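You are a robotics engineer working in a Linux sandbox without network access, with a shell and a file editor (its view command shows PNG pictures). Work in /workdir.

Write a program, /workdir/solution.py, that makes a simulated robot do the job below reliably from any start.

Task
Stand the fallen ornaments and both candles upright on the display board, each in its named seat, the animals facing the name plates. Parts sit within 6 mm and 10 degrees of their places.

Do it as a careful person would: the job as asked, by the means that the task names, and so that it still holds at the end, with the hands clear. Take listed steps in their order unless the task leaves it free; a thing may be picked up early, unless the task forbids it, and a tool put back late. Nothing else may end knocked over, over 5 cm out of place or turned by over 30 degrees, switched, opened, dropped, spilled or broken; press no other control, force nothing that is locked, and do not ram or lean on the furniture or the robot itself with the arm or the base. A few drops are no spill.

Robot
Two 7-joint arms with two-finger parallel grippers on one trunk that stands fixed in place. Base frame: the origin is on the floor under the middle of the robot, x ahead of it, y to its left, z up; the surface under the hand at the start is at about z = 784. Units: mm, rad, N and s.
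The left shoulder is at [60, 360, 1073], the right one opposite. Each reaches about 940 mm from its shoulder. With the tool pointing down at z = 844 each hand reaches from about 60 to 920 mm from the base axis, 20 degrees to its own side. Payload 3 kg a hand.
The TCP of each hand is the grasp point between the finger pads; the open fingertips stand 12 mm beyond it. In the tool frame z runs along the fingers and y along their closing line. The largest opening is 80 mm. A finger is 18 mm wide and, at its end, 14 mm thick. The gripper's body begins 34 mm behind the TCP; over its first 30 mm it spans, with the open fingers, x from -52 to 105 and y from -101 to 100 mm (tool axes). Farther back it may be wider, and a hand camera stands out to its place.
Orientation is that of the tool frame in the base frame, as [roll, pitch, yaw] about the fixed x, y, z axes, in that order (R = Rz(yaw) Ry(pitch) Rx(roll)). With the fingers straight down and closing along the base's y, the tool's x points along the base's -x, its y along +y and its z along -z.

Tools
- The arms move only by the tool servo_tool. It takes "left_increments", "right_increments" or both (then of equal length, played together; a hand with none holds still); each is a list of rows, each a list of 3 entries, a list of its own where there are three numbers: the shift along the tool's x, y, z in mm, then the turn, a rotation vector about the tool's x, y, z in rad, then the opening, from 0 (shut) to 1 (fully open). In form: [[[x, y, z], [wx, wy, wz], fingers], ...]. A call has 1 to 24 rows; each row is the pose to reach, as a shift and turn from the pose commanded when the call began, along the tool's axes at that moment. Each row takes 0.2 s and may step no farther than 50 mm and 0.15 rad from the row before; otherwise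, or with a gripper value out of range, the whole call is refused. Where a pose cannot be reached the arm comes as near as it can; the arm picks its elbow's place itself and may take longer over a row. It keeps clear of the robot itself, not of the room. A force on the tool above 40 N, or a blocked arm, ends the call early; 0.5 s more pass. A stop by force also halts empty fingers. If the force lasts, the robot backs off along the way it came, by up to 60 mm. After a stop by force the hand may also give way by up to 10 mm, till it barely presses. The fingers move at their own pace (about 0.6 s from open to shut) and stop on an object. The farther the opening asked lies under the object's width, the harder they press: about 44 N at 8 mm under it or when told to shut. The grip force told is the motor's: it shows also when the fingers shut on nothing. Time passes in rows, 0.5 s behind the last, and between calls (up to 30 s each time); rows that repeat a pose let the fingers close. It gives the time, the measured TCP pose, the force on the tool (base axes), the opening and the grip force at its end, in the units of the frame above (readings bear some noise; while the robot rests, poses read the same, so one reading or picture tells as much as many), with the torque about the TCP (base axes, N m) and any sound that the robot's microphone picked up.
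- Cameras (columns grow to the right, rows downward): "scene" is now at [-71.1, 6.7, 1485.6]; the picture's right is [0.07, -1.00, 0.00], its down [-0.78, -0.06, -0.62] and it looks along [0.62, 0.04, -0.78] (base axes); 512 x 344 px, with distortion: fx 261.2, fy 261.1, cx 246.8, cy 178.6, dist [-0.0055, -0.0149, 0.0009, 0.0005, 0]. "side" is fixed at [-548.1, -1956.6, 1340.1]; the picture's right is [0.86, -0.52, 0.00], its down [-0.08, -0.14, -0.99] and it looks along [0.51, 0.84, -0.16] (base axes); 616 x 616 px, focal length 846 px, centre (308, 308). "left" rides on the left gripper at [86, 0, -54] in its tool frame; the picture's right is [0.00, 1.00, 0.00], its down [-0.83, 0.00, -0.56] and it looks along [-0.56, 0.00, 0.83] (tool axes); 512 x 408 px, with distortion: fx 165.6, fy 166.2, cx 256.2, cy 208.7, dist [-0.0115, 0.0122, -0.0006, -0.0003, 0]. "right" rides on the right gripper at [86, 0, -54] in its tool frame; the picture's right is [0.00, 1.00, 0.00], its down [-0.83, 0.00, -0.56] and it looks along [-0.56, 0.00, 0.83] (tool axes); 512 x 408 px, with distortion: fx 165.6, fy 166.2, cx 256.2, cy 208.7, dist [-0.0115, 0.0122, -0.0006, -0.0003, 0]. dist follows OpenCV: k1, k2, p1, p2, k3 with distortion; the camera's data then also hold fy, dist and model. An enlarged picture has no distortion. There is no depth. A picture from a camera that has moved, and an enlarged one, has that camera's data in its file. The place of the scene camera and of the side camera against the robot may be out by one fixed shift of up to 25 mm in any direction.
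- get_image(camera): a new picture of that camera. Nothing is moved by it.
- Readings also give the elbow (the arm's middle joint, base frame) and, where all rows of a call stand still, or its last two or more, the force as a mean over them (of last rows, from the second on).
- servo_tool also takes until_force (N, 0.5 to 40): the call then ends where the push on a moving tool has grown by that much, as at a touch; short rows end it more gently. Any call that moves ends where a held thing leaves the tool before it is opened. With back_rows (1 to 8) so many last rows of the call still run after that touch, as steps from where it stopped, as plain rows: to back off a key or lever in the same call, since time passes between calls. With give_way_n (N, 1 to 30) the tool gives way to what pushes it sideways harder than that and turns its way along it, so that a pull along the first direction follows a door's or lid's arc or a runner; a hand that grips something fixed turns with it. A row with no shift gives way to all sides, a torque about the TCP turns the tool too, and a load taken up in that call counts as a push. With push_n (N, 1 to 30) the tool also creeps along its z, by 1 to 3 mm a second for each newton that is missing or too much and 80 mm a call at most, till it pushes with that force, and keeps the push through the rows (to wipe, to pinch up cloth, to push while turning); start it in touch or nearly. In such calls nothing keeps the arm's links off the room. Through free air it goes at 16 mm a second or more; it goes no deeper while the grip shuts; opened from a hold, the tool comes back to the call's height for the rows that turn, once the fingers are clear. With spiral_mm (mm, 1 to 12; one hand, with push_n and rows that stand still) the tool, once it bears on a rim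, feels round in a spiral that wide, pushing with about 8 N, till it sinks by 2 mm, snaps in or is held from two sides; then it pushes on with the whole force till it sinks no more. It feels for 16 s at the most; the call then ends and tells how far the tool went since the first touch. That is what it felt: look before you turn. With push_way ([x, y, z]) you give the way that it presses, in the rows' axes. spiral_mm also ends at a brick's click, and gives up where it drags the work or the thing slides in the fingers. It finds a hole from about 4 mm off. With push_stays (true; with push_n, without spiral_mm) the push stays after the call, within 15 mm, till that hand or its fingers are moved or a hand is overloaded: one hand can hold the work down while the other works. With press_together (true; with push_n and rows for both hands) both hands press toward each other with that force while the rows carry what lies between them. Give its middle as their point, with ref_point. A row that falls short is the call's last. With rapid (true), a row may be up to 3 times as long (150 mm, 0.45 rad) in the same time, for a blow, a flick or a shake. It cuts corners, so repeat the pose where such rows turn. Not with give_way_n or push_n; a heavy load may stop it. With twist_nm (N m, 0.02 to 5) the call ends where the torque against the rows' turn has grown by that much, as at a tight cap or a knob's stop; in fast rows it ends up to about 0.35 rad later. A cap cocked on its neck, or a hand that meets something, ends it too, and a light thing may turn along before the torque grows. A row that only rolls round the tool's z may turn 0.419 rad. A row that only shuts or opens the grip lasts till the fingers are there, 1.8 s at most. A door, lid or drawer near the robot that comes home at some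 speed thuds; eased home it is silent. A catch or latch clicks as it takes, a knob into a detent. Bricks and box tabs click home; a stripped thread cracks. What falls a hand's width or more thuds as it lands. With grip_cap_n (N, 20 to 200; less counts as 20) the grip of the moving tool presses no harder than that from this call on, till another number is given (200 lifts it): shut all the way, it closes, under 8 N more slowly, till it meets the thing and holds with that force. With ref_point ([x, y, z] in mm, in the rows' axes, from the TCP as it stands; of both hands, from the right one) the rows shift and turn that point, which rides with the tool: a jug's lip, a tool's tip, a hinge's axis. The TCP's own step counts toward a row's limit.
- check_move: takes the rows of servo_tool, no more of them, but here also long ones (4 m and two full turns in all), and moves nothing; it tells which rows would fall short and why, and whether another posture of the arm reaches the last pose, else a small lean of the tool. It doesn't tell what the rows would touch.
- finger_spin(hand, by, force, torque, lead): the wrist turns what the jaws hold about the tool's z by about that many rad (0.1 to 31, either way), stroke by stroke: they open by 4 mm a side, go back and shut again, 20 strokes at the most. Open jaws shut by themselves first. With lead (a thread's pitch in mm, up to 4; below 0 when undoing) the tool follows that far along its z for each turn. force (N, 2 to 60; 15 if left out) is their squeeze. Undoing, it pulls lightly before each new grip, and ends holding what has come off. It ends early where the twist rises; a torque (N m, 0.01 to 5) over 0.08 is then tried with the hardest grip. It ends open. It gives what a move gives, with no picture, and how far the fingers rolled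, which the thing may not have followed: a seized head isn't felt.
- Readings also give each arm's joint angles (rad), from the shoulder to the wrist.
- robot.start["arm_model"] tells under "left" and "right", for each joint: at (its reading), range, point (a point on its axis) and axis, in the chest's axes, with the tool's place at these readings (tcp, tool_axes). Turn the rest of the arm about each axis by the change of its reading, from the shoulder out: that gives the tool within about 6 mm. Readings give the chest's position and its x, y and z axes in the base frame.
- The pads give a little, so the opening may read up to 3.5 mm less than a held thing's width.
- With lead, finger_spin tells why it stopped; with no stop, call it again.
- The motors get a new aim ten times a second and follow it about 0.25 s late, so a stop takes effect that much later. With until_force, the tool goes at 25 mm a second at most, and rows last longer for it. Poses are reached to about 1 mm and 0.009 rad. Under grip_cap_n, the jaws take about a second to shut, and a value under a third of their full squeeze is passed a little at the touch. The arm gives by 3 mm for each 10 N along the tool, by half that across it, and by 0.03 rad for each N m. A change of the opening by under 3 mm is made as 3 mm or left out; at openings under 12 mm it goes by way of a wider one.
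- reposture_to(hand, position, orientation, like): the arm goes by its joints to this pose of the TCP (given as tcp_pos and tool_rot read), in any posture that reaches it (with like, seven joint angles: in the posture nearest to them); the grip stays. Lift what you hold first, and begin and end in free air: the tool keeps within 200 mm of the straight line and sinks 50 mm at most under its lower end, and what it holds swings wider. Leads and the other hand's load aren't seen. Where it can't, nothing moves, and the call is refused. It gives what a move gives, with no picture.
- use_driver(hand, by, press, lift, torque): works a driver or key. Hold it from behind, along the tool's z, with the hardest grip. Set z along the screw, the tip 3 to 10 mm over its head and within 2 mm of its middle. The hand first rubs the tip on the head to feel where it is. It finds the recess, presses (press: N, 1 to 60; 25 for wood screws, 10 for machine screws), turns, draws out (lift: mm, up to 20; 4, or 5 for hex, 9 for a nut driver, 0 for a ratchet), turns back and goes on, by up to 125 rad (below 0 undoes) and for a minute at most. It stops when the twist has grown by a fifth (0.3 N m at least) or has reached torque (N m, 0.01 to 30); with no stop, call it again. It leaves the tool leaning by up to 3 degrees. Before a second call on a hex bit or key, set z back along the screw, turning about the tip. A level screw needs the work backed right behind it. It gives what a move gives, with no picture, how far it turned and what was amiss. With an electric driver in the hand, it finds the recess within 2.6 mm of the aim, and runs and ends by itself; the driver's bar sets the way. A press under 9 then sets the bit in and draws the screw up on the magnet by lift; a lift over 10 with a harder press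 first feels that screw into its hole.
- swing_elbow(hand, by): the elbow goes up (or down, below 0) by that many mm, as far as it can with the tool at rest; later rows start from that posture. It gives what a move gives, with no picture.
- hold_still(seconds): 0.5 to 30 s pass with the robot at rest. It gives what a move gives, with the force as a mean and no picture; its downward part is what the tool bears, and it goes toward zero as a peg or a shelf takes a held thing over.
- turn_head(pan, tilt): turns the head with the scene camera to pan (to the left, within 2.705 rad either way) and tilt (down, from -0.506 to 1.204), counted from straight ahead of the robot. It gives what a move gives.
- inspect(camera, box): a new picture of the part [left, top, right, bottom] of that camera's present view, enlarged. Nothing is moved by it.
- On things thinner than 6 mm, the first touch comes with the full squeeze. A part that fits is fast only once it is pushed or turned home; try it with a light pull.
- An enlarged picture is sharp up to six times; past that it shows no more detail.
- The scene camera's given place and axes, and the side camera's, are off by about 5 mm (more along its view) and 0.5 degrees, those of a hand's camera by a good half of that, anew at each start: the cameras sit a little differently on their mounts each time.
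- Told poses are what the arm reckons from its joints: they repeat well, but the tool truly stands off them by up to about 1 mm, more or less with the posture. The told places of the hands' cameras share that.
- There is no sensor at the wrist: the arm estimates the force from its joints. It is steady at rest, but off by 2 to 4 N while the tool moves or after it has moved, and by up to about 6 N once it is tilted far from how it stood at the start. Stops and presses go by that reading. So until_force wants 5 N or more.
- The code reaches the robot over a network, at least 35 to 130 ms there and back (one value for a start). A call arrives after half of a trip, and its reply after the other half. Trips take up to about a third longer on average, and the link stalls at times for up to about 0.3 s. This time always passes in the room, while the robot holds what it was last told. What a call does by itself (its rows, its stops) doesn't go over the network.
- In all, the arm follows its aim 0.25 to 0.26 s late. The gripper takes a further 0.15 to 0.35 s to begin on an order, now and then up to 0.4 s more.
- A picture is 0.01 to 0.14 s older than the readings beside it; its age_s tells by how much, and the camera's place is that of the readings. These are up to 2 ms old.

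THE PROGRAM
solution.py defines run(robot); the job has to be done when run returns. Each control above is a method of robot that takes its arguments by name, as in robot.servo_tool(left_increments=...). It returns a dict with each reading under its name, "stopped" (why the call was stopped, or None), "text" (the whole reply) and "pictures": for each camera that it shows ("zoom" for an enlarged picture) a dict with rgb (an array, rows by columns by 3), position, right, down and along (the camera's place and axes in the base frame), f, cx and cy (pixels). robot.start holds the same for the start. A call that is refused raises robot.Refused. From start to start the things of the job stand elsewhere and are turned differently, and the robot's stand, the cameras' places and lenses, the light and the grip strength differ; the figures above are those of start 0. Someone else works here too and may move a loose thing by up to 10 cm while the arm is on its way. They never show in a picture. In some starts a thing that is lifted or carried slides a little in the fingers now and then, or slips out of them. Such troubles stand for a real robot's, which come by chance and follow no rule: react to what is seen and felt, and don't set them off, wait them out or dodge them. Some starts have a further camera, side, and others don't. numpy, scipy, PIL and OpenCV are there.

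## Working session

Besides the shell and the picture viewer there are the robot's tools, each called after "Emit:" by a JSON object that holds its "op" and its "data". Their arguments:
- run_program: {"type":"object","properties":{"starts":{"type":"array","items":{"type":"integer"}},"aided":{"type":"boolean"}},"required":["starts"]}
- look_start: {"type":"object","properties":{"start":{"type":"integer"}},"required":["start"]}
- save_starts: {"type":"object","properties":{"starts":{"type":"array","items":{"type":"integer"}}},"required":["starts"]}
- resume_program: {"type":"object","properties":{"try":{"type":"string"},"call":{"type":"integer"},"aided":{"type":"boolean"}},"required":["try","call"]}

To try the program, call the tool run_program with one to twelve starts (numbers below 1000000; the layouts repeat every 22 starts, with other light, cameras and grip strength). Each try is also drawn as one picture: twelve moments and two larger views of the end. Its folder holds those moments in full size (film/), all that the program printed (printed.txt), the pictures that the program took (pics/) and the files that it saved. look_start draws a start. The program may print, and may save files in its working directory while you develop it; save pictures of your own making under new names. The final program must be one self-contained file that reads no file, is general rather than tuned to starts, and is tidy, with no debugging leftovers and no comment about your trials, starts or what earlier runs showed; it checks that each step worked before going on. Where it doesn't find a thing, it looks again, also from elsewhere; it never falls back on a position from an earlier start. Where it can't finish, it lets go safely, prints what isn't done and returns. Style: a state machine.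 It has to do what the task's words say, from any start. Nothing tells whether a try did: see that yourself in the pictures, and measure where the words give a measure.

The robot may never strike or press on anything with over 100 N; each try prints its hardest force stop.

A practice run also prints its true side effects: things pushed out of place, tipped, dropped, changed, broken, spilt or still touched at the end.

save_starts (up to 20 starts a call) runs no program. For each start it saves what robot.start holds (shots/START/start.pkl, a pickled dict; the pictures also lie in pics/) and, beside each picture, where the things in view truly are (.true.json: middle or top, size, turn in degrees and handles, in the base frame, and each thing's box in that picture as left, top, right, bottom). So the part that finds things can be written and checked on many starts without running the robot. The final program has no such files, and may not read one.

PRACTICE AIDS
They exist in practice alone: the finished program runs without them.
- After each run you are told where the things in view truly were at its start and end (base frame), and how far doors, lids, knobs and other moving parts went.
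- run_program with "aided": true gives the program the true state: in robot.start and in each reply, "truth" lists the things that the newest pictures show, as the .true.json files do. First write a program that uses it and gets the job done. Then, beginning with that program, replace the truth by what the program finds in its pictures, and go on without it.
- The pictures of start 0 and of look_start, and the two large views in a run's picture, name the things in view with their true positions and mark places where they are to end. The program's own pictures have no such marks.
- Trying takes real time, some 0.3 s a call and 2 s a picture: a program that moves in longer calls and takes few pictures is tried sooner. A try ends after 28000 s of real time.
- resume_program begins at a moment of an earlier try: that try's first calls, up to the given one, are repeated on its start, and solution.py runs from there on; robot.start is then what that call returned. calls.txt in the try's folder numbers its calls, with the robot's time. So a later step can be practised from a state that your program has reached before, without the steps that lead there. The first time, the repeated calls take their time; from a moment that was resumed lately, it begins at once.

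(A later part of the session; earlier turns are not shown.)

```bash
cd /workdir; cat src/66_search.py src/54_finder.py
```

```text
MOST_SETBACKS = 12
SEARCH_ORDER = ("pot", "tiger", "spray", "candle", "lion", "panda", "rhino")


def zoom_on(camera, shape, frame):
    """An enlarged picture of a thing."""
    pot_alone = shape.leafy and camera.hand
    view = camera.look([(*apply(frame, Z * 40), 100) if pot_alone else (*apply(frame, shape.centre), shape.radius + 35)])
    return anchored(camera, view, shape, frame)


def anchored(camera, view, shape, frame):
    """The view set true by the board's edges. A hand's camera keeps that correction until its arm travels on."""
    cell, correction = camera.cell, camera.anchor
    if correction is None and cell.on_board(frame[:3, 3]):
        board, met = calibrate(cell.board, [view], NEARBY_PLAY, FIXED, cell.screens() + [move_balls(frame, shape.balls)])
        correction = cell.board @ inverse(board) if met > 0.6 else None
        camera.anchor = correction if camera.hand else None
    if correction is not None:
        view.told = correction @ view.told
    return view


def overview(cell):
    corners = [(x, y, 30, 150) for x in (-220, 300) for y in (-330, 330)] + [(345, 0, 150, 80)]
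    return cell.cameras["scene"].look(move_balls(cell.room, np.array(corners, float)))


def spot_freshener(cell, view):
    """Finds the air freshener, a tall pale can behind the board that the hands must keep clear of."""
    probes = [((0, 27 * side, z), (0, 49 * side, z), 0.1) for side in (1, -1) for z in range(15, 200, 20)]
    probes += [((-12, y, z), (-out, y, 0), 0.08) for y in (-12, 0, 12) for z, out in ((6, 20), (14, 28))]
    probes += [((26, y, 208), (56, y, 212), 0.17) for y in (-12, 0, 12)]
    inner, outer, weights = (np.array(column, float) for column in zip(*probes))
    places = apply(cell.room, [(x, y, -BOARD_THICKNESS) for x in range(100, 386, 5) for y in range(-330, 351, 5)])
    ahead = unit((places - view.eye) * (1, 1, 0))
    axes = np.stack([ahead, np.cross(Z, ahead), np.broadcast_to(Z, ahead.shape)], 1)
    inner, outer, paleness = places[:, None] + inner @ axes, places[:, None] + outer @ axes, view.tones @ np.float32((1, -2, 3))
    scores = (np.clip(view.sample(paleness, inner) - view.sample(paleness, outer), -0.4, 0.4) * view.inside(outer)) @ weights
    for thing in cell.placed():
        scores[cdist(places, apply(thing.pose, thing.shape.spheres[:, :3])).min(1) < 35] = 0
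    best = (scores > scores.max() - 0.08) & (np.linalg.norm(places - places[scores.argmax()], axis=1) < 40)
    if scores.max() > 0.8:
        cell.freshener = pose(cell.room[:3, :3], places[best].mean(0))


def sightings(cell, thing, view):
    """Places on the table where the picture has the thing's colour and no other thing is known."""
    shape, places = thing.shape, []
    others = np.vstack([NOTHING] + [move_balls(other.pose, other.shape.balls[other.shape.balls[:, 3] < 17])
                                    for other in cell.placed(thing)])
    height = cell.board[2, 3] + (80 if shape.leafy else 5)
    for ray in spots(view, shape):
        place = view.eye + ray * (height - view.eye[2]) / min(ray[2], -0.05)
        if cell.on_table(place + shape.leafy * 60 * unit(cell.room[:3, 3] - place)) and view.sees(place[None], [others])[0]:
            places.append(place)
    return places


def identify(cell, thing, view, place):
    """How the thing would best lie about this place to explain the picture: (agreement, pose)."""
    shape, screens, found = thing.shape, cell.screens(thing), [(0.0, None)]
    place = next((seen for seen in sightings(cell, thing, view) if np.linalg.norm(seen - place) < shape.radius + 10), place)
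    for rests, doubt in ((shape.rests, 0.0), (shape.leans, 0.08)):
        if not rests or max(score for score, _ in found) > GOOD:
            break
        for guess in resting_guesses(view, shape, rests, place, cell.ground(place), screens):
            guess = shifted(guess, Z * (cell.ground(apply(guess, shape.centre)) - cell.ground(place)))
            for reaches in (NEAR_SEARCH, WIDE_SEARCH):
                frame = fit_resting(shape, guess, [view], screens, reaches)
                if all(np.linalg.norm(apply(frame, shape.centre) - other.centre) > 28 for other in cell.placed(thing)):
                    found.append((agreement(shape, frame, view, screens) - doubt, frame))
    return max(found, key=lambda one: one[0])


def search(cell, thing, view):
    """Looks for the thing in a wide picture, and more closely wherever that has its colour."""
    found = [(SURE, None)]
    for place in sightings(cell, thing, view)[:4]:
        close = view.camera.look([(*place, 230 if thing.shape.leafy else thing.shape.radius + 45)])
        found.append(identify(cell, thing, close, place))
        if found[-1][0] > GOOD:
            break
    thing.pose = max(found, key=lambda one: one[0])[1]


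def confirm(cell, thing, view):
    """Checks that the thing is still where it was. If it has been moved, its pose is renewed or dropped."""
    shape, screens = thing.shape, cell.screens(thing)
    for closely in (False, True):
        view = zoom_on(view.camera, shape, thing.pose) if closely else view
        frame = fit_resting(shape, thing.pose, [view], screens)
        score = agreement(shape, frame, view, screens)
        if score > SURE and not departs(frame, thing.pose, 9, 12, shape.centre):
            return
    in_sight = view.sees(shape.outline(thing.pose, view.eye)[0], [*screens, move_balls(thing.pose, shape.foliage)]).mean()
    if in_sight > 0.45 or (shape.leafy and colour_match(shape, thing.pose, view, screens, 1) < 0.15):
        thing.pose, thing.seat = frame if score > GOOD else None, None


def sweep(cell, missing):
    """Looks for things that the head does not see from above each part of the table."""
    for x, y in itertools.product((-170, 60, 260), (-240, 0, 240)):
        hand = cell.hands["left" if y > 0 else "right"]
        if any(thing.pose is None for thing in missing):
            hand.other.park()
            reach = plan_look(hand, apply(cell.room, [(x, y, 0)]), 330)
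            if reach:
                reach.enter()
                view = cell.cameras[hand.name].look([(*apply(cell.room, (x, y, 0)), 220)])
                for thing in missing:
                    if thing.pose is None:
                        search(cell, thing, view)
    for thing in missing:
        thing.setbacks += 3 * (thing.pose is None)


def survey(cell):
    """Brings the places of all things up to date, with both hands out of the way."""
    cell.park_hands()
    view = overview(cell)
    board_stays(cell, view)
    for thing in cell.placed():
        confirm(cell, thing, view)
    for thing in sorted(cell.things, key=lambda thing: SEARCH_ORDER.index(thing.name)):
        if thing.pose is None:
            search(cell, thing, view)
    spot_freshener(cell, view)
    sweep(cell, [thing for thing in cell.things if thing.pose is None and thing.setbacks < MOST_SETBACKS])


def locate(cell, thing, views):
    """Fits a thing that rests somewhere to the views, the newest first. Older ones count as far as that one bears them out."""
    shape, screens = thing.shape, cell.screens(thing)
    frames = [fit_resting(shape, thing.pose, views[:1], screens, reaches) for reaches in (NEAR_SEARCH, WIDE_SEARCH)]
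    frames += [fit_resting(shape, nearest(seat.poses(cell.board), thing.pose), views[:1], screens)
               for seat in cell.free_seats(thing) if difference(seat.poses(cell.board)[0], thing.pose)[0] < 40]
    found = [(agreement(shape, frame, views[0], screens), frame) for frame in frames]
    if max(score for score, _ in found) < GOOD:
        toward_head = unit(cell.cameras["scene"].frame[:3, 3] - thing.centre)
        frames = [fit_resting(shape, shifted(thing.pose, toward_head * depth), views[:1], screens, WIDE_SEARCH) for depth in (18, 36, -18)]
        found += [(agreement(shape, frame, views[0], screens) - 0.1, frame) for frame in frames]
    if max(score for score, _ in found) < GOOD and not shape.leafy:
        score, frame = identify(cell, thing, views[0], thing.centre)
        found.append((score - 0.1, frame))
    score, frame = max(found, key=lambda one: one[0])
    if score < DOUBTFUL:
        thing.pose = thing.seat = None
        search(cell, thing, views[0].camera.look())
        raise Trouble(f"the {thing.name} is not where it was")
    for count in range(len(views), 1, -1):
        joint = [fit_resting(shape, guess, views[:count], screens, reaches)
                 for guess, reaches in ((thing.pose, NEAR_SEARCH), (frame, NEAR_SEARCH), (frame, WIDE_SEARCH))]
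        scores = np.array([[agreement(shape, one, view, screens) for view in views[:count]] for one in joint])
        best = scores.sum(1).argmax()
        if scores[best, 0] > score - 0.06:
            frame = joint[best]
            break
    if any(shows_other_end(shape, frame, view, screens) for view in views):
        upended = fit_resting(shape, frame @ pose(turn(X, 180), Z * shape.height), views, screens)
        frame = max(frame, upended, key=lambda one: mean_agreement(shape, one, views, screens))
    thing.pose = frame


def examine(cell, thing):
    """Takes a close look at the thing with a hand's camera, and another if that leaves doubt. Returns the views."""
    shape = thing.shape
    cell.park_hands()
    views = [zoom_on(cell.cameras["scene"], shape, thing.pose)]
    hands = sorted(cell.hands.values(), key=lambda hand: np.linalg.norm(hand.arm.shoulder - thing.centre))
    for _ in range(2):
        eyes = [view.eye for view in views]
        reach = next(filter(None, (plan_look(hand, shape.landmarks(thing.pose), 200, eyes, thing) for hand in hands)), None)
        if reach:
            reach.hand.other.park()
            reach.enter()
            views.insert(0, zoom_on(cell.cameras[reach.hand.name], shape, thing.pose))
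        locate(cell, thing, views)
        if not reach or agreement(shape, thing.pose, views[0], cell.screens(thing)) > FAIR:
            break
    return views


# -------------------------------------------------------- finding the things

LYING_PLAY = np.array([30, 30, 2.5, 0.1, 0.1, 0.5])
STANDING_PLAY = np.array([30, 30, 2.0, 0.004, 0.004, 0.5])
HELD_PLAY = np.array([4, 1.5, 4, 0.08, 0.15, 0.08])
SQUARED_PLAY = np.array([4, 1.5, 4, 0.004, 0.15, 0.004])
SNUG_PLAY = np.array([1.2, 1.2, 1.2, 0.004, 0.012, 0.004])
SEATED_PLAY = np.array([5, 5, 3, 0.06, 0.06, 0.15])
FLUSH_PLAY = np.array([5, 5, 0.3, 0.004, 0.004, 0.15])
GOOD, FAIR, SURE, DOUBTFUL = 0.7, 0.6, 0.5, 0.42
AMPLE_POINTS = 70
NEAR_SEARCH, WIDE_SEARCH = (6, 4, 3, 2, 1.5, 1.2), (12, 9, 6, 4, 3, 2, 1.5, 1.2)


def fit(shape, guess, views, play, screens=(), reaches=NEAR_SEARCH, pivot=None):
    """Moves a thing from the guess until its outline lies on the edges in the views.

    The play says how far it may be off along and about the axes of the pivot (mm, then rad), which
    is its centre unless given. Each view may be shifted a little too, the head's more than a hand's.
    """
    plays = np.concatenate([play] + [[0.5 if view.camera.hand else 2.5] * 3 for view in views])
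    pivot = pose(None, apply(guess, shape.centre)) if pivot is None else pivot
    axes, frame, change = pivot[:3, :3], guess, np.zeros(len(plays))
    for reach in reaches:
        rows, wanted = [np.diag(1 / plays)], [-change / plays]
        for number, view in enumerate(views):
            own = slice(6 + 3 * number, 9 + 3 * number)
            points, normals, mixes = visible_outline(shape, shifted(frame, change[own]), view, screens)
            if len(points) > 10:
                offsets, clearness = view.edges(points, normals, reach, mixes)
                weights = robust(offsets, clearness, reach, 40) / (0.1 + np.linalg.norm(points[0] - view.eye) / 700)
                row = np.zeros((len(points), len(plays)))
                row[:, :6], row[:, own] = sensitivity(shifted(pivot, axes @ change[:3] + change[own]), points, normals), normals
                rows.append(row * weights[:, None])
                wanted.append(offsets * weights)
        change += np.linalg.lstsq(np.vstack(rows), np.concatenate(wanted), rcond=None)[0]
        frame = pivot @ twist(change[:6]) @ inverse(pivot) @ guess
    return tool_pose(frame[:3, 3], frame[:3, 2], guess[:3, 1]) if shape.discs else frame


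def is_upright(frame):
    return frame[2, 2] > math.cos(12 * DEG)


def levelled(frame):
    """The nearest pose that stands exactly upright."""
    return tool_pose(frame[:3, 3], Z, frame[:3, 1])


def mean_agreement(shape, frame, views, screens):
    return np.mean([agreement(shape, frame, view, screens) for view in views])


def fit_resting(shape, guess, views, screens, reaches=NEAR_SEARCH):
    """Fits a thing that lies or stands. If it is about upright it stands level, unless the views clearly show a lean."""
    free = fit(shape, guess, views, LYING_PLAY, screens, reaches)
    if not is_upright(guess):
        return free
    level = fit(shape, levelled(guess), views, STANDING_PLAY, screens, reaches)
    leans = not shape.leafy and free[2, 2] < math.cos(5 * DEG) and (
        mean_agreement(shape, free, views, screens) > mean_agreement(shape, level, views, screens) + 0.08)
    return free if leans else level


def visible_outline(shape, frame, view, screens):
    if np.linalg.norm(apply(frame, shape.centre) - view.eye) < shape.radius + 5:
        return np.zeros((3, 0, 3))
    points, normals, kinds = shape.outline(frame, view.eye)
    if shape.leafy and is_upright(frame):
        kinds = np.where(apply(inverse(frame), points)[:, 2] < 4, "foot", kinds)
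    leaves = move_balls(frame, shape.foliage)
    seen = view.sees(points, [*screens, leaves]) & ~view.camera.cell.in_board(points)
    return points[seen], normals[seen], np.array([OUTWARD_MIXES.get(kind, (0, 0, 0)) for kind in kinds[seen]]).reshape(-1, 3)


def agreement(shape, frame, view, screens=()):
    """How well the picture bears out a pose, from 0 to 1: by edges on the outline and by colour within it."""
    points, normals, mixes = visible_outline(shape, frame, view, screens)
    if len(points) < 25:
        return 0.0
    slack = max(0.8, np.linalg.norm(points[0] - view.eye) / view.focal)
    offsets, clearness = view.edges(points, normals, 3 * slack, mixes)
    on_edges = np.mean(np.minimum(1, 1.5 * clearness) * np.exp(-0.5 * (offsets / slack) ** 2))
    score = (0.65 * on_edges + 0.35 * colour_match(shape, frame, view, screens, on_edges)) * min(1, len(points) / AMPLE_POINTS)
    return float(score / 2 if shows_other_end(shape, frame, view, screens) else score)


def shows_other_end(shape, frame, view, screens):
    """Whether a candle is the other way round: the wax fills its top, but gold rings the label on its bottom."""
    eye = apply(inverse(frame), view.eye)
    for z, _, facing in shape.discs:
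        if unit(eye - Z * z)[2] * facing > 0.45:
            inner, outer = (np.vstack([shape.ring((radius, 0, z, 0), ROUND, 24)[:, :3] for radius in radii])
                            for radii in ((6, 9, 12), (17.5, 19, 20.5)))
            zones = [apply(frame, points) for points in (inner, outer[outer[:, :2] @ eye[:2] > 0])]
            zones = [points[view.sees(points, screens)] for points in zones]
            if min(map(len, zones)) > 10:
                middle, edge = (np.median(view.sample(view.tones, points[None])[0] @ OUTWARD_MIXES["gold"]) for points in zones)
                return (middle - edge > 0.55) == (facing > 0)
    return False


def colour_match(shape, frame, view, screens, otherwise):
    """How well the shape's sign colour fills the parts that should have it, and keeps to them."""
    centre, cell_size = apply(frame, shape.centre), shape.radius / 25
    if shape.leafy:
        leaves = apply(frame, shape.foliage[:, :3])
        leaves = leaves[view.sees(leaves)]
        return min(1, 1.5 * view.sample(view.tint(shape.sign), leaves[None]).mean()) if len(leaves) > 12 else otherwise
    sight, distance = looking(view.eye, centre), np.linalg.norm(centre - view.eye)
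    drawing = sketch(shape, inverse(sight) @ frame, distance / cell_size, 35)
    plane = picture_plane(sight, distance, cell_size, 35)
    seen = view.sees(plane, screens) & ndimage.binary_dilation(drawing, iterations=6)
    own = np.isin(drawing, [number + 1 for number, (colour, _) in enumerate(shape.parts) if colour == shape.sign]) & seen
    if own.sum() < 30:
        return otherwise
    tint = view.sample(view.tint(shape.sign), plane)
    return math.sqrt(min(1, 1.6 * tint[own].mean())) * (tint[own].sum() + 1) / (tint[seen].sum() + 1)


def picture_plane(sight, distance, cell_size, half):
    """A square grid of points across a sight line."""
    steps = np.arange(-half, half + 1) * cell_size
    plane = np.dstack([*np.meshgrid(steps, steps), np.full((len(steps),) * 2, distance)])
    return apply(sight, plane.reshape(-1, 3)).reshape(plane.shape)


def spots(view, shape):
    """Sight lines to the places where the picture has the shape's sign colour, the strongest first."""
    size = 0.3 * view.focal * (150 if shape.leafy else shape.least_width) / view.distance
    chance = cv2.GaussianBlur(cv2.resize(view.tint(shape.sign), None, fx=0.25, fy=0.25, interpolation=cv2.INTER_AREA), (0, 0), size / 4)
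    peaks = np.argwhere((chance == ndimage.maximum_filter(chance, int(size) + 3)) & (chance > 0.15))
    peaks = peaks[np.argsort(-chance[tuple(peaks.T)])]
    rays = np.column_stack([(peaks[:, ::-1] * 4 + 1.5 - view.middle) / view.focal, np.ones(len(peaks))])
    return unit(rays) @ view.frame[:3, :3].T


def slopes_doubled(image, full):
    """Edge directions with doubled angles, so that their sense does not count; edges of 'full' strength give 1."""
    across, down = (cv2.Sobel(image, cv2.CV_32F, *way).reshape(image.shape[:2] + (-1,)) / 8 for way in ((1, 0), (0, 1)))
    doubled = np.dstack([(across ** 2 - down ** 2).sum(2), (2 * across * down).sum(2)])
    return doubled / (np.linalg.norm(doubled, axis=2, keepdims=True) + full ** 2)


def sketch(shape, local, scale, half):
    """Draws the thing as seen along z: for each pixel, the number of the part that shows (0 for none)."""
    corners = shape.silhouettes(local, 16)[0]
    pieces = [(one[:, 2].mean(), number + 1, one) for number, one in enumerate(corners)]
    pieces += [(0, len(corners) + 2, rim) for rim in shape.disc_rims(local, np.zeros(3))]
    circle = np.array([(math.cos(angle), math.sin(angle), 0) for angle in np.arange(10) * math.pi / 5])
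    pieces += [(ball[2], len(corners) + 1, ball[:3] + circle * ball[3]) for ball in move_balls(local, shape.foliage)]
    drawing = np.zeros((2 * half + 1,) * 2, np.uint8)
    for _, number, one in sorted(pieces, key=lambda piece: -piece[0]):
        pixels = one[:, :2] / np.maximum(one[:, 2:], 5) * scale + half
        cv2.fillConvexPoly(drawing, (pixels * 8).astype(np.int32), number, shift=3)
    return drawing


def slid(frame, anchor, eye, ray, normal):
    """The pose slid across the plane with this normal until its point 'anchor' lies on the sight line."""
    point = apply(frame, anchor)
    return shifted(frame, eye + ray * ((point - eye) @ normal) / (ray @ normal) - point)


def best_matches(view, shape, frames, anchor, normal, screens, count):
    """Slides each pose to where its sketch matches the picture, and returns those that match best.

    The poses start with their anchors on one sight line.
    """
    leafy = shape.leafy
    cell_size, slack = (4.0, 20) if leafy else (2.0, 13)
    half = int((np.linalg.norm(shape.balls[:, :3] - anchor, axis=1) + shape.balls[:, 3]).max() / cell_size) + 5
    middle = apply(np.array(frames), anchor).mean(0)
    sight, distance = looking(view.eye, middle), np.linalg.norm(middle - view.eye)
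    plane = picture_plane(sight, distance, cell_size, half + slack)
    seen = view.sees(plane, screens).astype(np.float32)
    blur = max(0.5, 0.4 * cell_size * view.focal / distance)
    colours = [colour for colour, _ in shape.parts] + [shape.sign] + ["pale"] * bool(shape.discs)
    tints = {colour: view.sample(cv2.GaussianBlur(view.tint(colour), (0, 0), blur), plane) for colour in set(colours)}
    gains = {colour: (tint - 0.35) * seen * (1 if colour == shape.sign else 0.4) for colour, tint in tints.items()}
    tones = view.sample(cv2.GaussianBlur(view.tones, (0, 0), blur), plane) * np.float32((1, 2.5, 2))
    slopes = slopes_doubled(tones, 0.06) * seen[..., None]
    numbers = {colour: np.array([False] + [one == colour for one in colours], np.float32) for colour in gains}
    found = []
    for frame in frames:
        drawing = sketch(shape, inverse(sight) @ frame, distance / cell_size, half)
        body = ((drawing > 0) & (drawing != len(shape.parts) + 1)).astype(np.float32)
        contour = slopes_doubled(cv2.GaussianBlur(body, (0, 0), 0.9), 0.15)
        scores = cv2.matchTemplate(slopes, contour, cv2.TM_CCORR) * (6 if leafy else 1)
        for colour, gain in gains.items():
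            scores += cv2.matchTemplate(gain, numbers[colour][drawing], cv2.TM_CCORR)
        row, column = np.unravel_index(scores.argmax(), scores.shape)
        found.append((scores.max(), slid(frame, anchor, view.eye, plane[row + half, column + half] - view.eye, normal)))
    chosen = []
    for _, frame in sorted(found, key=lambda one: -one[0]):
        if len(chosen) < count and all(departs(frame, other, 8, 14, shape.centre) for other in chosen):
            chosen.append(frame)
    return chosen


def resting_guesses(view, shape, rests, place, ground, screens):
    """The ways for the thing to lie about this place that match the picture best."""
    frames = [slid(shape.resting(turn(Z, yaw) @ rest, Z * ground), shape.sign_centre, view.eye, place - view.eye, Z)
              for rest in rests
              for yaw in range(0, 360 // (shape.folds if abs(rest[2, 2]) > 0.99 and not shape.leafy else 1), 10)]
    return best_matches(view, shape, frames, shape.sign_centre, Z, screens, 6)


def fit_held(shape, believed, pads, views, screens, squared):
    """The pose of a held thing in two views, from the side and along the fingers. A far slide needs better proof.

    A squared thing lies flat on both pads, so that it can only slide along them.
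    """
    def tried(guess, reaches=NEAR_SEARCH, play=SQUARED_PLAY if squared else HELD_PLAY, bonus=0.0):
        frame = fit(shape, guess, views, play, screens, reaches, pads)
        score = np.average([agreement(shape, frame, view, screens) for view in views], weights=weights)
        return score + bonus - np.dot(difference(believed, frame, gripped), (0.003, 0.0015)), frame

    def slipped(across, along, swing):
        return pads @ pose(turn(Y, swing), (across, 0, along)) @ inverse(pads) @ believed

    def best():
        return max(found, key=lambda one: one[0])

    gripped = apply(inverse(believed), pads[:3, 3])
    shown = np.array([len(visible_outline(shape, believed, view, screens)[0]) for view in views])
    weights = np.clip(shown / AMPLE_POINTS, 0.2, 1) ** 2 * (1 if shape.leafy else 2, 1)
    found = [(0.33, believed), tried(believed), tried(believed, WIDE_SEARCH)]
    if squared:
        found.append(tried(believed, NEAR_SEARCH[2:], SNUG_PLAY, 0.08))
    if best()[0] < GOOD and abs(unit(views[0].eye - pads[:3, 3]) @ pads[:3, 1]) > 0.3:
        frames = [slipped(0, 0, swing) for swing in range(-40, 41, 8)]
        found += [tried(guess) for guess in best_matches(views[0], shape, frames, gripped, pads[:3, 1], screens, 3)]
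    for enough, slips in ((GOOD if shape.leafy else DOUBTFUL, ((0, 8, -8), (0, 6, -6), (0, 9, -9))),
                          (SURE if shape.leafy else DOUBTFUL, ((0, 16, -16), (0, 12), (0, 18, -18, 32, -32)))):
        if best()[0] < enough:
            found += [tried(slipped(*slip), (8, *NEAR_SEARCH)) for slip in itertools.product(*slips)]
            found.append(tried(best()[1]))
    return best()[1]
```

```bash
cd /workdir; cat src/40_hand.py src/60_cell.py; cat /tmp/e7.py
```

```text
# -------------------------------------------------------------------- motion

TRAVEL_MARGIN = 22.0
FREE_GAP = 18.0
LONGEST_HOP = 0.9
TOUCH_N, PULL_N, FIRM_N, GRIP_N = 7.0, 15.0, 14.0, 40.0


class Hand:
    """One arm with its gripper: readings, planned travel and guarded straight moves."""

    def __init__(self, cell, name):
        start = cell.robot.start
        self.cell, self.name = cell, name
        self.arm = Arm(start["arm_model"][name], pose(np.array(start["chest axes"]).T, start["chest position"]))
        self.fingers = min(1.0, start[name + "_width"] / OPENING)
        self.load = self.grasp = None
        self.travelled, self.shunned, self.barred = 0.0, np.zeros((0, 7)), []
        self.random = np.random.default_rng(0)
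        joints, costs = self.arm.postures(hanging((310, math.copysign(420, self.arm.shoulder[1]), 1080))[None])
        self.home = joints[0, costs[0].argmin()]

    def reading(self, key):
        return self.cell.readings[f"{self.name}_{key}"]

    @property
    def tool(self):
        return pose(Rotation.from_euler("xyz", self.reading("tool_rot")).as_matrix(), self.reading("tcp_pos"))

    @property
    def joints(self):
        return np.array(self.reading("joint angles"))

    @property
    def width(self):
        return self.reading("width")

    @property
    def other(self):
        return self.cell.hands[HANDS[1 - HANDS.index(self.name)]]

    @property
    def load_pose(self):
        return self.tool @ inverse(self.grasp.tool)

    @property
    def lost_load(self):
        return self.load is not None and self.width < 0.5 * self.load.shape.least_width

    def load_balls(self):
        return self.grasp.carried(self.load.shape) if self.load else None

    def solid(self, joints=None, opening=None, gripper=True):
        """Boxes and balls of this arm, as an obstacle to the other one."""
        tools, links = self.arm.outline((self.joints if joints is None else joints)[None])
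        balls = [links[0], self.arm.column, move_balls(tools[0], WRIST_BALLS)]
        if not gripper:
            return [], balls
        if self.load:
            balls.append(move_balls(tools[0], self.load_balls()))
        return Gripper.at(self.width if opening is None else opening).boxes.moved(tools[0]), balls

    def gap(self, joints, obstacles, opening, load=None):
        """Clearance of the whole arm and of a load (balls in the tool frame) at each posture."""
        tools, links = self.arm.outline(joints)
        gap = np.minimum(obstacles.hand_gap(tools, opening), obstacles.ball_gap(links))
        gap = np.minimum(gap, ball_gaps(move_balls(tools, Gripper.at(opening).points[::3]), self.arm.column))
        if load is not None:
            gap = np.minimum(gap, np.minimum(obstacles.ball_gap(move_balls(tools, load)), self.arm.load_gap(tools, links, load)))
        return gap

    def way_free(self, a, b, obstacles, margin):
        joints = np.linspace(a, b, int(np.abs(b - a).max() / 0.045) + 2)
        if self.barred and cdist(joints, self.barred, "chebyshev").min() < 0.06:
            return False
        load = self.load_balls()
        return all((self.gap(part, obstacles, self.width, load) >= margin(part)).all()
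                   for part in (joints[2::5], joints) if len(part))

    def detours(self, start, goal, count, spread):
        """Postures that put the tool above or beside its straight way."""
        mix = np.clip(self.random.uniform(-0.2, 1.2, (count, 1)), 0, 1)
        joints = start + (goal - start) * mix + self.random.normal(0, spread, (count, 7))
        tools = self.arm.outline(np.vstack([start, goal, joints]))[0]
        offsets = self.random.uniform((-200, -120, 0), (80, 120, 300), (count, 3)) * self.random.random((count, 1)) ** 0.7
        tools[2:, :3, 3] = tools[0, :3, 3] + (tools[1, :3, 3] - tools[0, :3, 3]) * mix + offsets
        joints, found = self.arm.refine(tools[2:], joints, 12, False)
        return joints[found]

    def find_way(self, goal, obstacles):
        """Postures to pass on a clear way to the goal: a lazily checked road map. Only its ends may be tight."""
        def margin(joints):
            widening = tight + 80 * np.abs(joints[:, None] - ends).max(2)
            return np.minimum(widening.min(1), np.clip(tight.min(), room, TRAVEL_MARGIN))

        start, load, room = self.joints, self.load_balls(), TRAVEL_MARGIN
        ends = np.array([start, goal])
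        tight = self.gap(ends, obstacles, self.width, load)
        if tight[1] < -5:
            raise Trouble(f"the {self.name} hand's goal is not clear")
        tight -= 0.25 * np.abs(tight) + 1
        if self.way_free(start, goal, obstacles, margin):
            return [goal]
        for count, spread, room in ((50, 0.05, TRAVEL_MARGIN), (120, 0.25, 12), (240, 0.6, 3)):
            nodes = np.vstack([ends, self.detours(start, goal, count, spread)])
            gaps = self.gap(nodes, obstacles, self.width, load)
            usable = (gaps > margin(nodes) + 3) | (np.arange(len(nodes)) < 2)
            nodes, toll = nodes[usable], np.maximum(0, 50 - gaps[usable]) / 100
            height = self.arm.outline(nodes)[0][:, 2, 3]
            toll += (height - height.min()) / (250 if self.load else 1000)
            length = cdist(*[nodes * (1.5, 1.5, 1, 1.2, 0.7, 0.7, 0.4)] * 2) + 0.2 + (toll[:, None] + toll[None]) / 2
            checked = set()
            for _ in range(3 * count):
                total, before = dijkstra(length, indices=0, return_predecessors=True)
                if not np.isfinite(total[1]):
                    break
                way = [1]
                while way[0] != 0:
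                    way.insert(0, before[way[0]])
                for a, b in zip(way, way[1:]):
                    if (a, b) not in checked and not self.way_free(nodes[a], nodes[b], obstacles, margin):
                        length[a, b] = length[b, a] = 0
                        break
                    checked.add((a, b))
                else:
                    return list(nodes[way[1:]])
        raise Trouble(f"no clear way for the {self.name} hand")

    def hop(self, a, b, tool=None):
        """Goes from posture to posture, in pieces so short that the tool stays near the straight line of each.

        Returns False if the arm has taken another posture on the way.
        """
        tools = self.arm.outline(np.linspace(a, b, 11))[0]
        places, target = tools[:, :3, 3], tools[-1] if tool is None else tool
        astray = np.linalg.norm(places - np.linspace(places[0], places[-1], 11), axis=1).max()
        if astray < 100 and places[:, 2].min() > places[[0, -1], 2].min() - 30 and np.abs(b - a)[:6].max() < LONGEST_HOP:
            try:
                self.check(self.cell.call("reposture_to", hand=self.name, position=target[:3, 3].tolist(),
                                          orientation=euler(target[:3, :3]), like=b.tolist()))
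                if departs(self.tool, target, 8, 5):
                    raise Trouble(f"the {self.name} hand did not arrive")
                return np.abs(self.joints - b).max() < 0.3
            except Refusal:
                if np.abs(b - a).max() < 0.3:
                    self.line(target)
                    return np.abs(self.joints - b).max() < 0.3
        return self.hop(a, (a + b) / 2) and self.hop((a + b) / 2, b, tool)

    def travel(self, goal, tool=None):
        """Goes through free air to a posture. If that fails, the goal is shunned and the way on is barred."""
        self.withdraw()
        self.travelled, self.cell.cameras[self.name].anchor = self.cell.readings["time_s"], None
        target, way = self.arm.outline(goal[None])[0][0] if tool is None else tool, []
        try:
            for _ in range(4):
                way = [self.joints] + self.find_way(goal, self.cell.obstacles(self))
                while len(way) > 1 and self.hop(way[0], way[1], tool if len(way) == 2 else None):
                    way.pop(0)
                if len(way) == 1 or not departs(self.tool, target, 8, 5):
                    self.barred.clear()
                    return
            raise Trouble(f"the {self.name} arm does not keep to its way")
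        except Trouble:
            self.shunned = np.vstack([self.shunned, goal])
            if not way:
                self.barred.clear()
            elif np.abs(way[1] - self.joints).max() > 0.2:
                self.barred.append(self.joints + 0.12 * (way[1] - self.joints) / np.abs(way[1] - self.joints).max())
            raise

    def park(self):
        if np.abs(self.joints - self.home).max() > 0.15:
            self.travel(self.home)

    def check(self, reply):
        if self.load and "left the tool" in (reply["stopped"] or ""):
            self.shut()
        if self.lost_load:
            raise Trouble(f"the {self.load.name} slipped out of the {self.name} hand")
        if reply["stopped"]:
            raise Trouble(reply["stopped"])

    def line(self, target, step=25.0, touch=None):
        """Moves straight to the target. With touch (N) it ends at a touch, and then returns True."""
        options = {"until_force": touch} if touch else {}
        for _ in range(4):
            change = inverse(self.tool) @ target
            shift, spin = change[:3, 3], rotvec(change[:3, :3])
            count = max(1, math.ceil(max(np.linalg.norm(shift) / step, np.linalg.norm(spin) / 0.1)))
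            rows = [[(shift * k / count).tolist(), (spin * k / count).tolist(), self.fingers]
                    for k in range(1, min(count, 24) + 1)]
            reply = self.cell.call("servo_tool", **{self.name + "_increments": rows}, **options)
            if touch and "as much as was asked" in (reply["stopped"] or ""):
                self.check({"stopped": None})
                return True
            self.check(reply)
            if not departs(self.tool, target, 3, 2):
                break
        if departs(self.tool, target, 6, 3):
            raise Trouble(f"the {self.name} hand fell short")
        return False

    def feel(self, target, step=4.0):
        """Moves toward the target until a touch that recurs at once. Returns how far it is from the target."""
        for attempt in range(5):
            before = self.tool
            if not self.line(target, step, TOUCH_N) or (attempt and difference(before, self.tool)[0] < 2):
                break
        return difference(self.tool, target)[0]

    def withdraw(self):
        """Leaves a tight place by the straight ways that have the most room. A load first rises above the board."""
        obstacles, load = self.cell.obstacles(self), self.load_balls()
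        for _ in range(5):
            low = self.load and self.load.shape.lowest(self.load_pose) < self.cell.board[2, 3] + 4
            if not low and self.gap(self.joints[None], obstacles, self.width, load)[0] > FREE_GAP:
                return
            tool, options = self.tool, []
            back, inward = -tool[:3, 2], unit((self.arm.shoulder - tool[:3, 3]) * (1, 0.3, 0))
            ways = [Z, Z + 0.4 * inward, Z + inward]
            if load is None or back[2] > 0.3:
                ways += [back, back + Z, 3 * back + Z, back + inward]
            for way, toll in zip(unit(ways), (0, 0.1, 0.2, 0.05, 0.1, 0.1, 0.2)):
                tools = np.array([shifted(tool, way * distance) for distance in (3, 8, 15, 22, 30, 40, 50)[:5 if low else 7]])
                path = self.arm.follow(self.joints, tools)
                if path is not None:
                    options.append((np.exp(-self.gap(path, obstacles, self.width, load) / 8).sum() + toll, tools[-1]))
            if not options:
                return
            self.line((options[0] if low else min(options, key=lambda one: one[0]))[1], 6, PULL_N)

    def settle(self, target):
        """Moves straight to the target and takes out the error that remains."""
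        for _ in range(3):
            if departs(self.tool, target, 0.35, 0.25):
                self.line(target)

    def open(self, opening):
        self.fingers = float(np.clip(opening / OPENING, 0, 1))
        for _ in range(3):
            if abs(self.width - self.fingers * OPENING) > 2:
                self.cell.call("servo_tool", **{self.name + "_increments": [[[0, 0, 0], [0, 0, 0], self.fingers]]})

    def shut(self):
        self.fingers = 0.0
        for _ in range(3):
            self.cell.call("servo_tool", grip_cap_n=GRIP_N, **{self.name + "_increments": [[[0, 0, 0], [0, 0, 0], 0.0]]})
            if self.reading("gripper_force") > FIRM_N:
                break
        return self.width


# ------------------------------------------------------- what the robot knows

class Thing:
    """One thing of the job. Its pose is None while it is held or has not been found."""

    def __init__(self, name):
        self.name, self.shape = name, SHAPES[name]
        self.pose = self.picked_at = self.seat = None
        self.picks, self.setbacks, self.failed_grips = collections.Counter(), 0, []

    @property
    def balls(self):
        return move_balls(self.pose, self.shape.balls)

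    @property
    def centre(self):
        return apply(self.pose, self.shape.centre)


class Cell:
    """The robot with its latest readings, and the places of everything round it."""

    def __init__(self, robot):
        self.robot, self.readings = robot, dict(robot.start)
        self.hands = {name: Hand(self, name) for name in HANDS}
        self.cameras = {name: Camera(self, name) for name in HANDS + ("scene",)}
        self.things = [Thing(name) for name in ORDER]
        self.freshener = None
        self.board = self.room = None

    def call(self, control, **arguments):
        try:
            reply = getattr(self.robot, control)(**arguments)
        except self.robot.Refused as refusal:
            raise Refusal(f"{control} was refused: {refusal}") from None
        self.readings.update(reply)
        return reply

    def park_hands(self):
        """Takes both hands out of the way, first the one that came last."""
        for hand in sorted(self.hands.values(), key=lambda hand: -hand.travelled):
            hand.park()

    def on_board(self, points):
        return (np.abs(apply(inverse(self.board), points)[..., :2]) < BOARD_HALF).all(-1)

    def in_board(self, points):
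        return self.on_board(points) & (points[:, 2] < self.board[2, 3] + 1)

    def on_table(self, point):
        place = apply(inverse(self.room), point)[:2]
        return any((place > low).all() and (place < high).all() for low, high in TABLE_TOP)

    def ground(self, point):
        """About the height of what a thing at this place lies on."""
        return self.board[2, 3] - (2 if self.on_board(point) else BOARD_THICKNESS - 2)

    def placed(self, without=None):
        return [thing for thing in self.things if thing.pose is not None and thing is not without]

    def free_seats(self, thing):
        taken = [other.seat for other in self.things if other is not thing]
        return [seat for seat in SEATS if seat.name == thing.name and seat not in taken]

    def room_wanted(self, things):
        """Balls where these things lie and over their free seats."""
        over_seats = np.array([(*(seat.centre + Z * 30), 35) for thing in things for seat in self.free_seats(thing)])
        return np.vstack([NOTHING, move_balls(self.board, over_seats.reshape(-1, 4)), *(thing.balls for thing in things)])

    def screens(self, without=None):
        """The balls of everything that stands on the table."""
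        freshener = [] if self.freshener is None else [move_balls(self.freshener, FRESHENER)]
        return [thing.balls for thing in self.placed(without)] + freshener

    def obstacles(self, hand=None, without=None, parked=False, more=()):
        """The room and the placed things, and for a given hand the other arm, as it stands or parked."""
        boxes = [(self.room, *box) for box in FURNITURE] + [(self.board, *BOARD_BOX), (np.eye(4), *ROBOT_STAND), *more]
        balls = [one + (0, 0, 0, 2) for one in self.screens(without)]
        if self.freshener is None:
            boxes.append((self.room, *BEHIND_BOARD))
        if hand:
            other_boxes, other_balls = hand.other.solid(hand.other.home if parked else None)
            boxes, balls = boxes + other_boxes, balls + other_balls
        return Obstacles(boxes, balls)
COLOURS['blossom']=((-0.3,0.7,0.6),(0.8,0.35,0.3))
def fol(shape,frame,view,screens=()):
    centre=apply(frame,shape.sign_centre); sight,distance=looking(view.eye,centre),np.linalg.norm(centre-view.eye)
    plane=picture_plane(sight,distance,8,40); seen=view.sees(plane)
    own=sketch(shape,inverse(sight)@frame,distance/8,40)==len(shape.parts)+1
    plant=view.sample(view.tint('leaf')+view.tint('blossom'),plane)*seen
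    return plant[own].sum()/(plant.sum()+1), plant[own].sum()/((own&seen).sum()+1)
sh=SHAPES['pot']
def one(run,i,k):
    d=load_rec(run); v=d['view'](i); f=known(d,k,'pot')
    print(run,i,k,[tuple(np.round(fol(sh,f@pose(turn(Z,q)),v),2).tolist()) for q in (0,90,180,270)],[round(float((move_balls(f@pose(turn(Z,q)),sh.foliage)@(0,0,1,-1)).min()-784)) for q in (0,90,180,270)])
for n in (0,1,2,3,13,20): one(f'031_start{n}',15,30); 
for n in (0,1,2,3,13,20):
    d=load_rec(f'031_start{n}'); i=[k for k,(cam,tag) in enumerate(d['tags']) if tag.startswith('survey')][-1]
    while d['tags'][i-1][1].startswith('survey'): i-=1
    one(f'031_start{n}',i,i)
one('032_start23',192,196);one('032_start23',192,198);one('032_start27',193,199);one('032_start27',204,209);one('032_start22',198,204)
```

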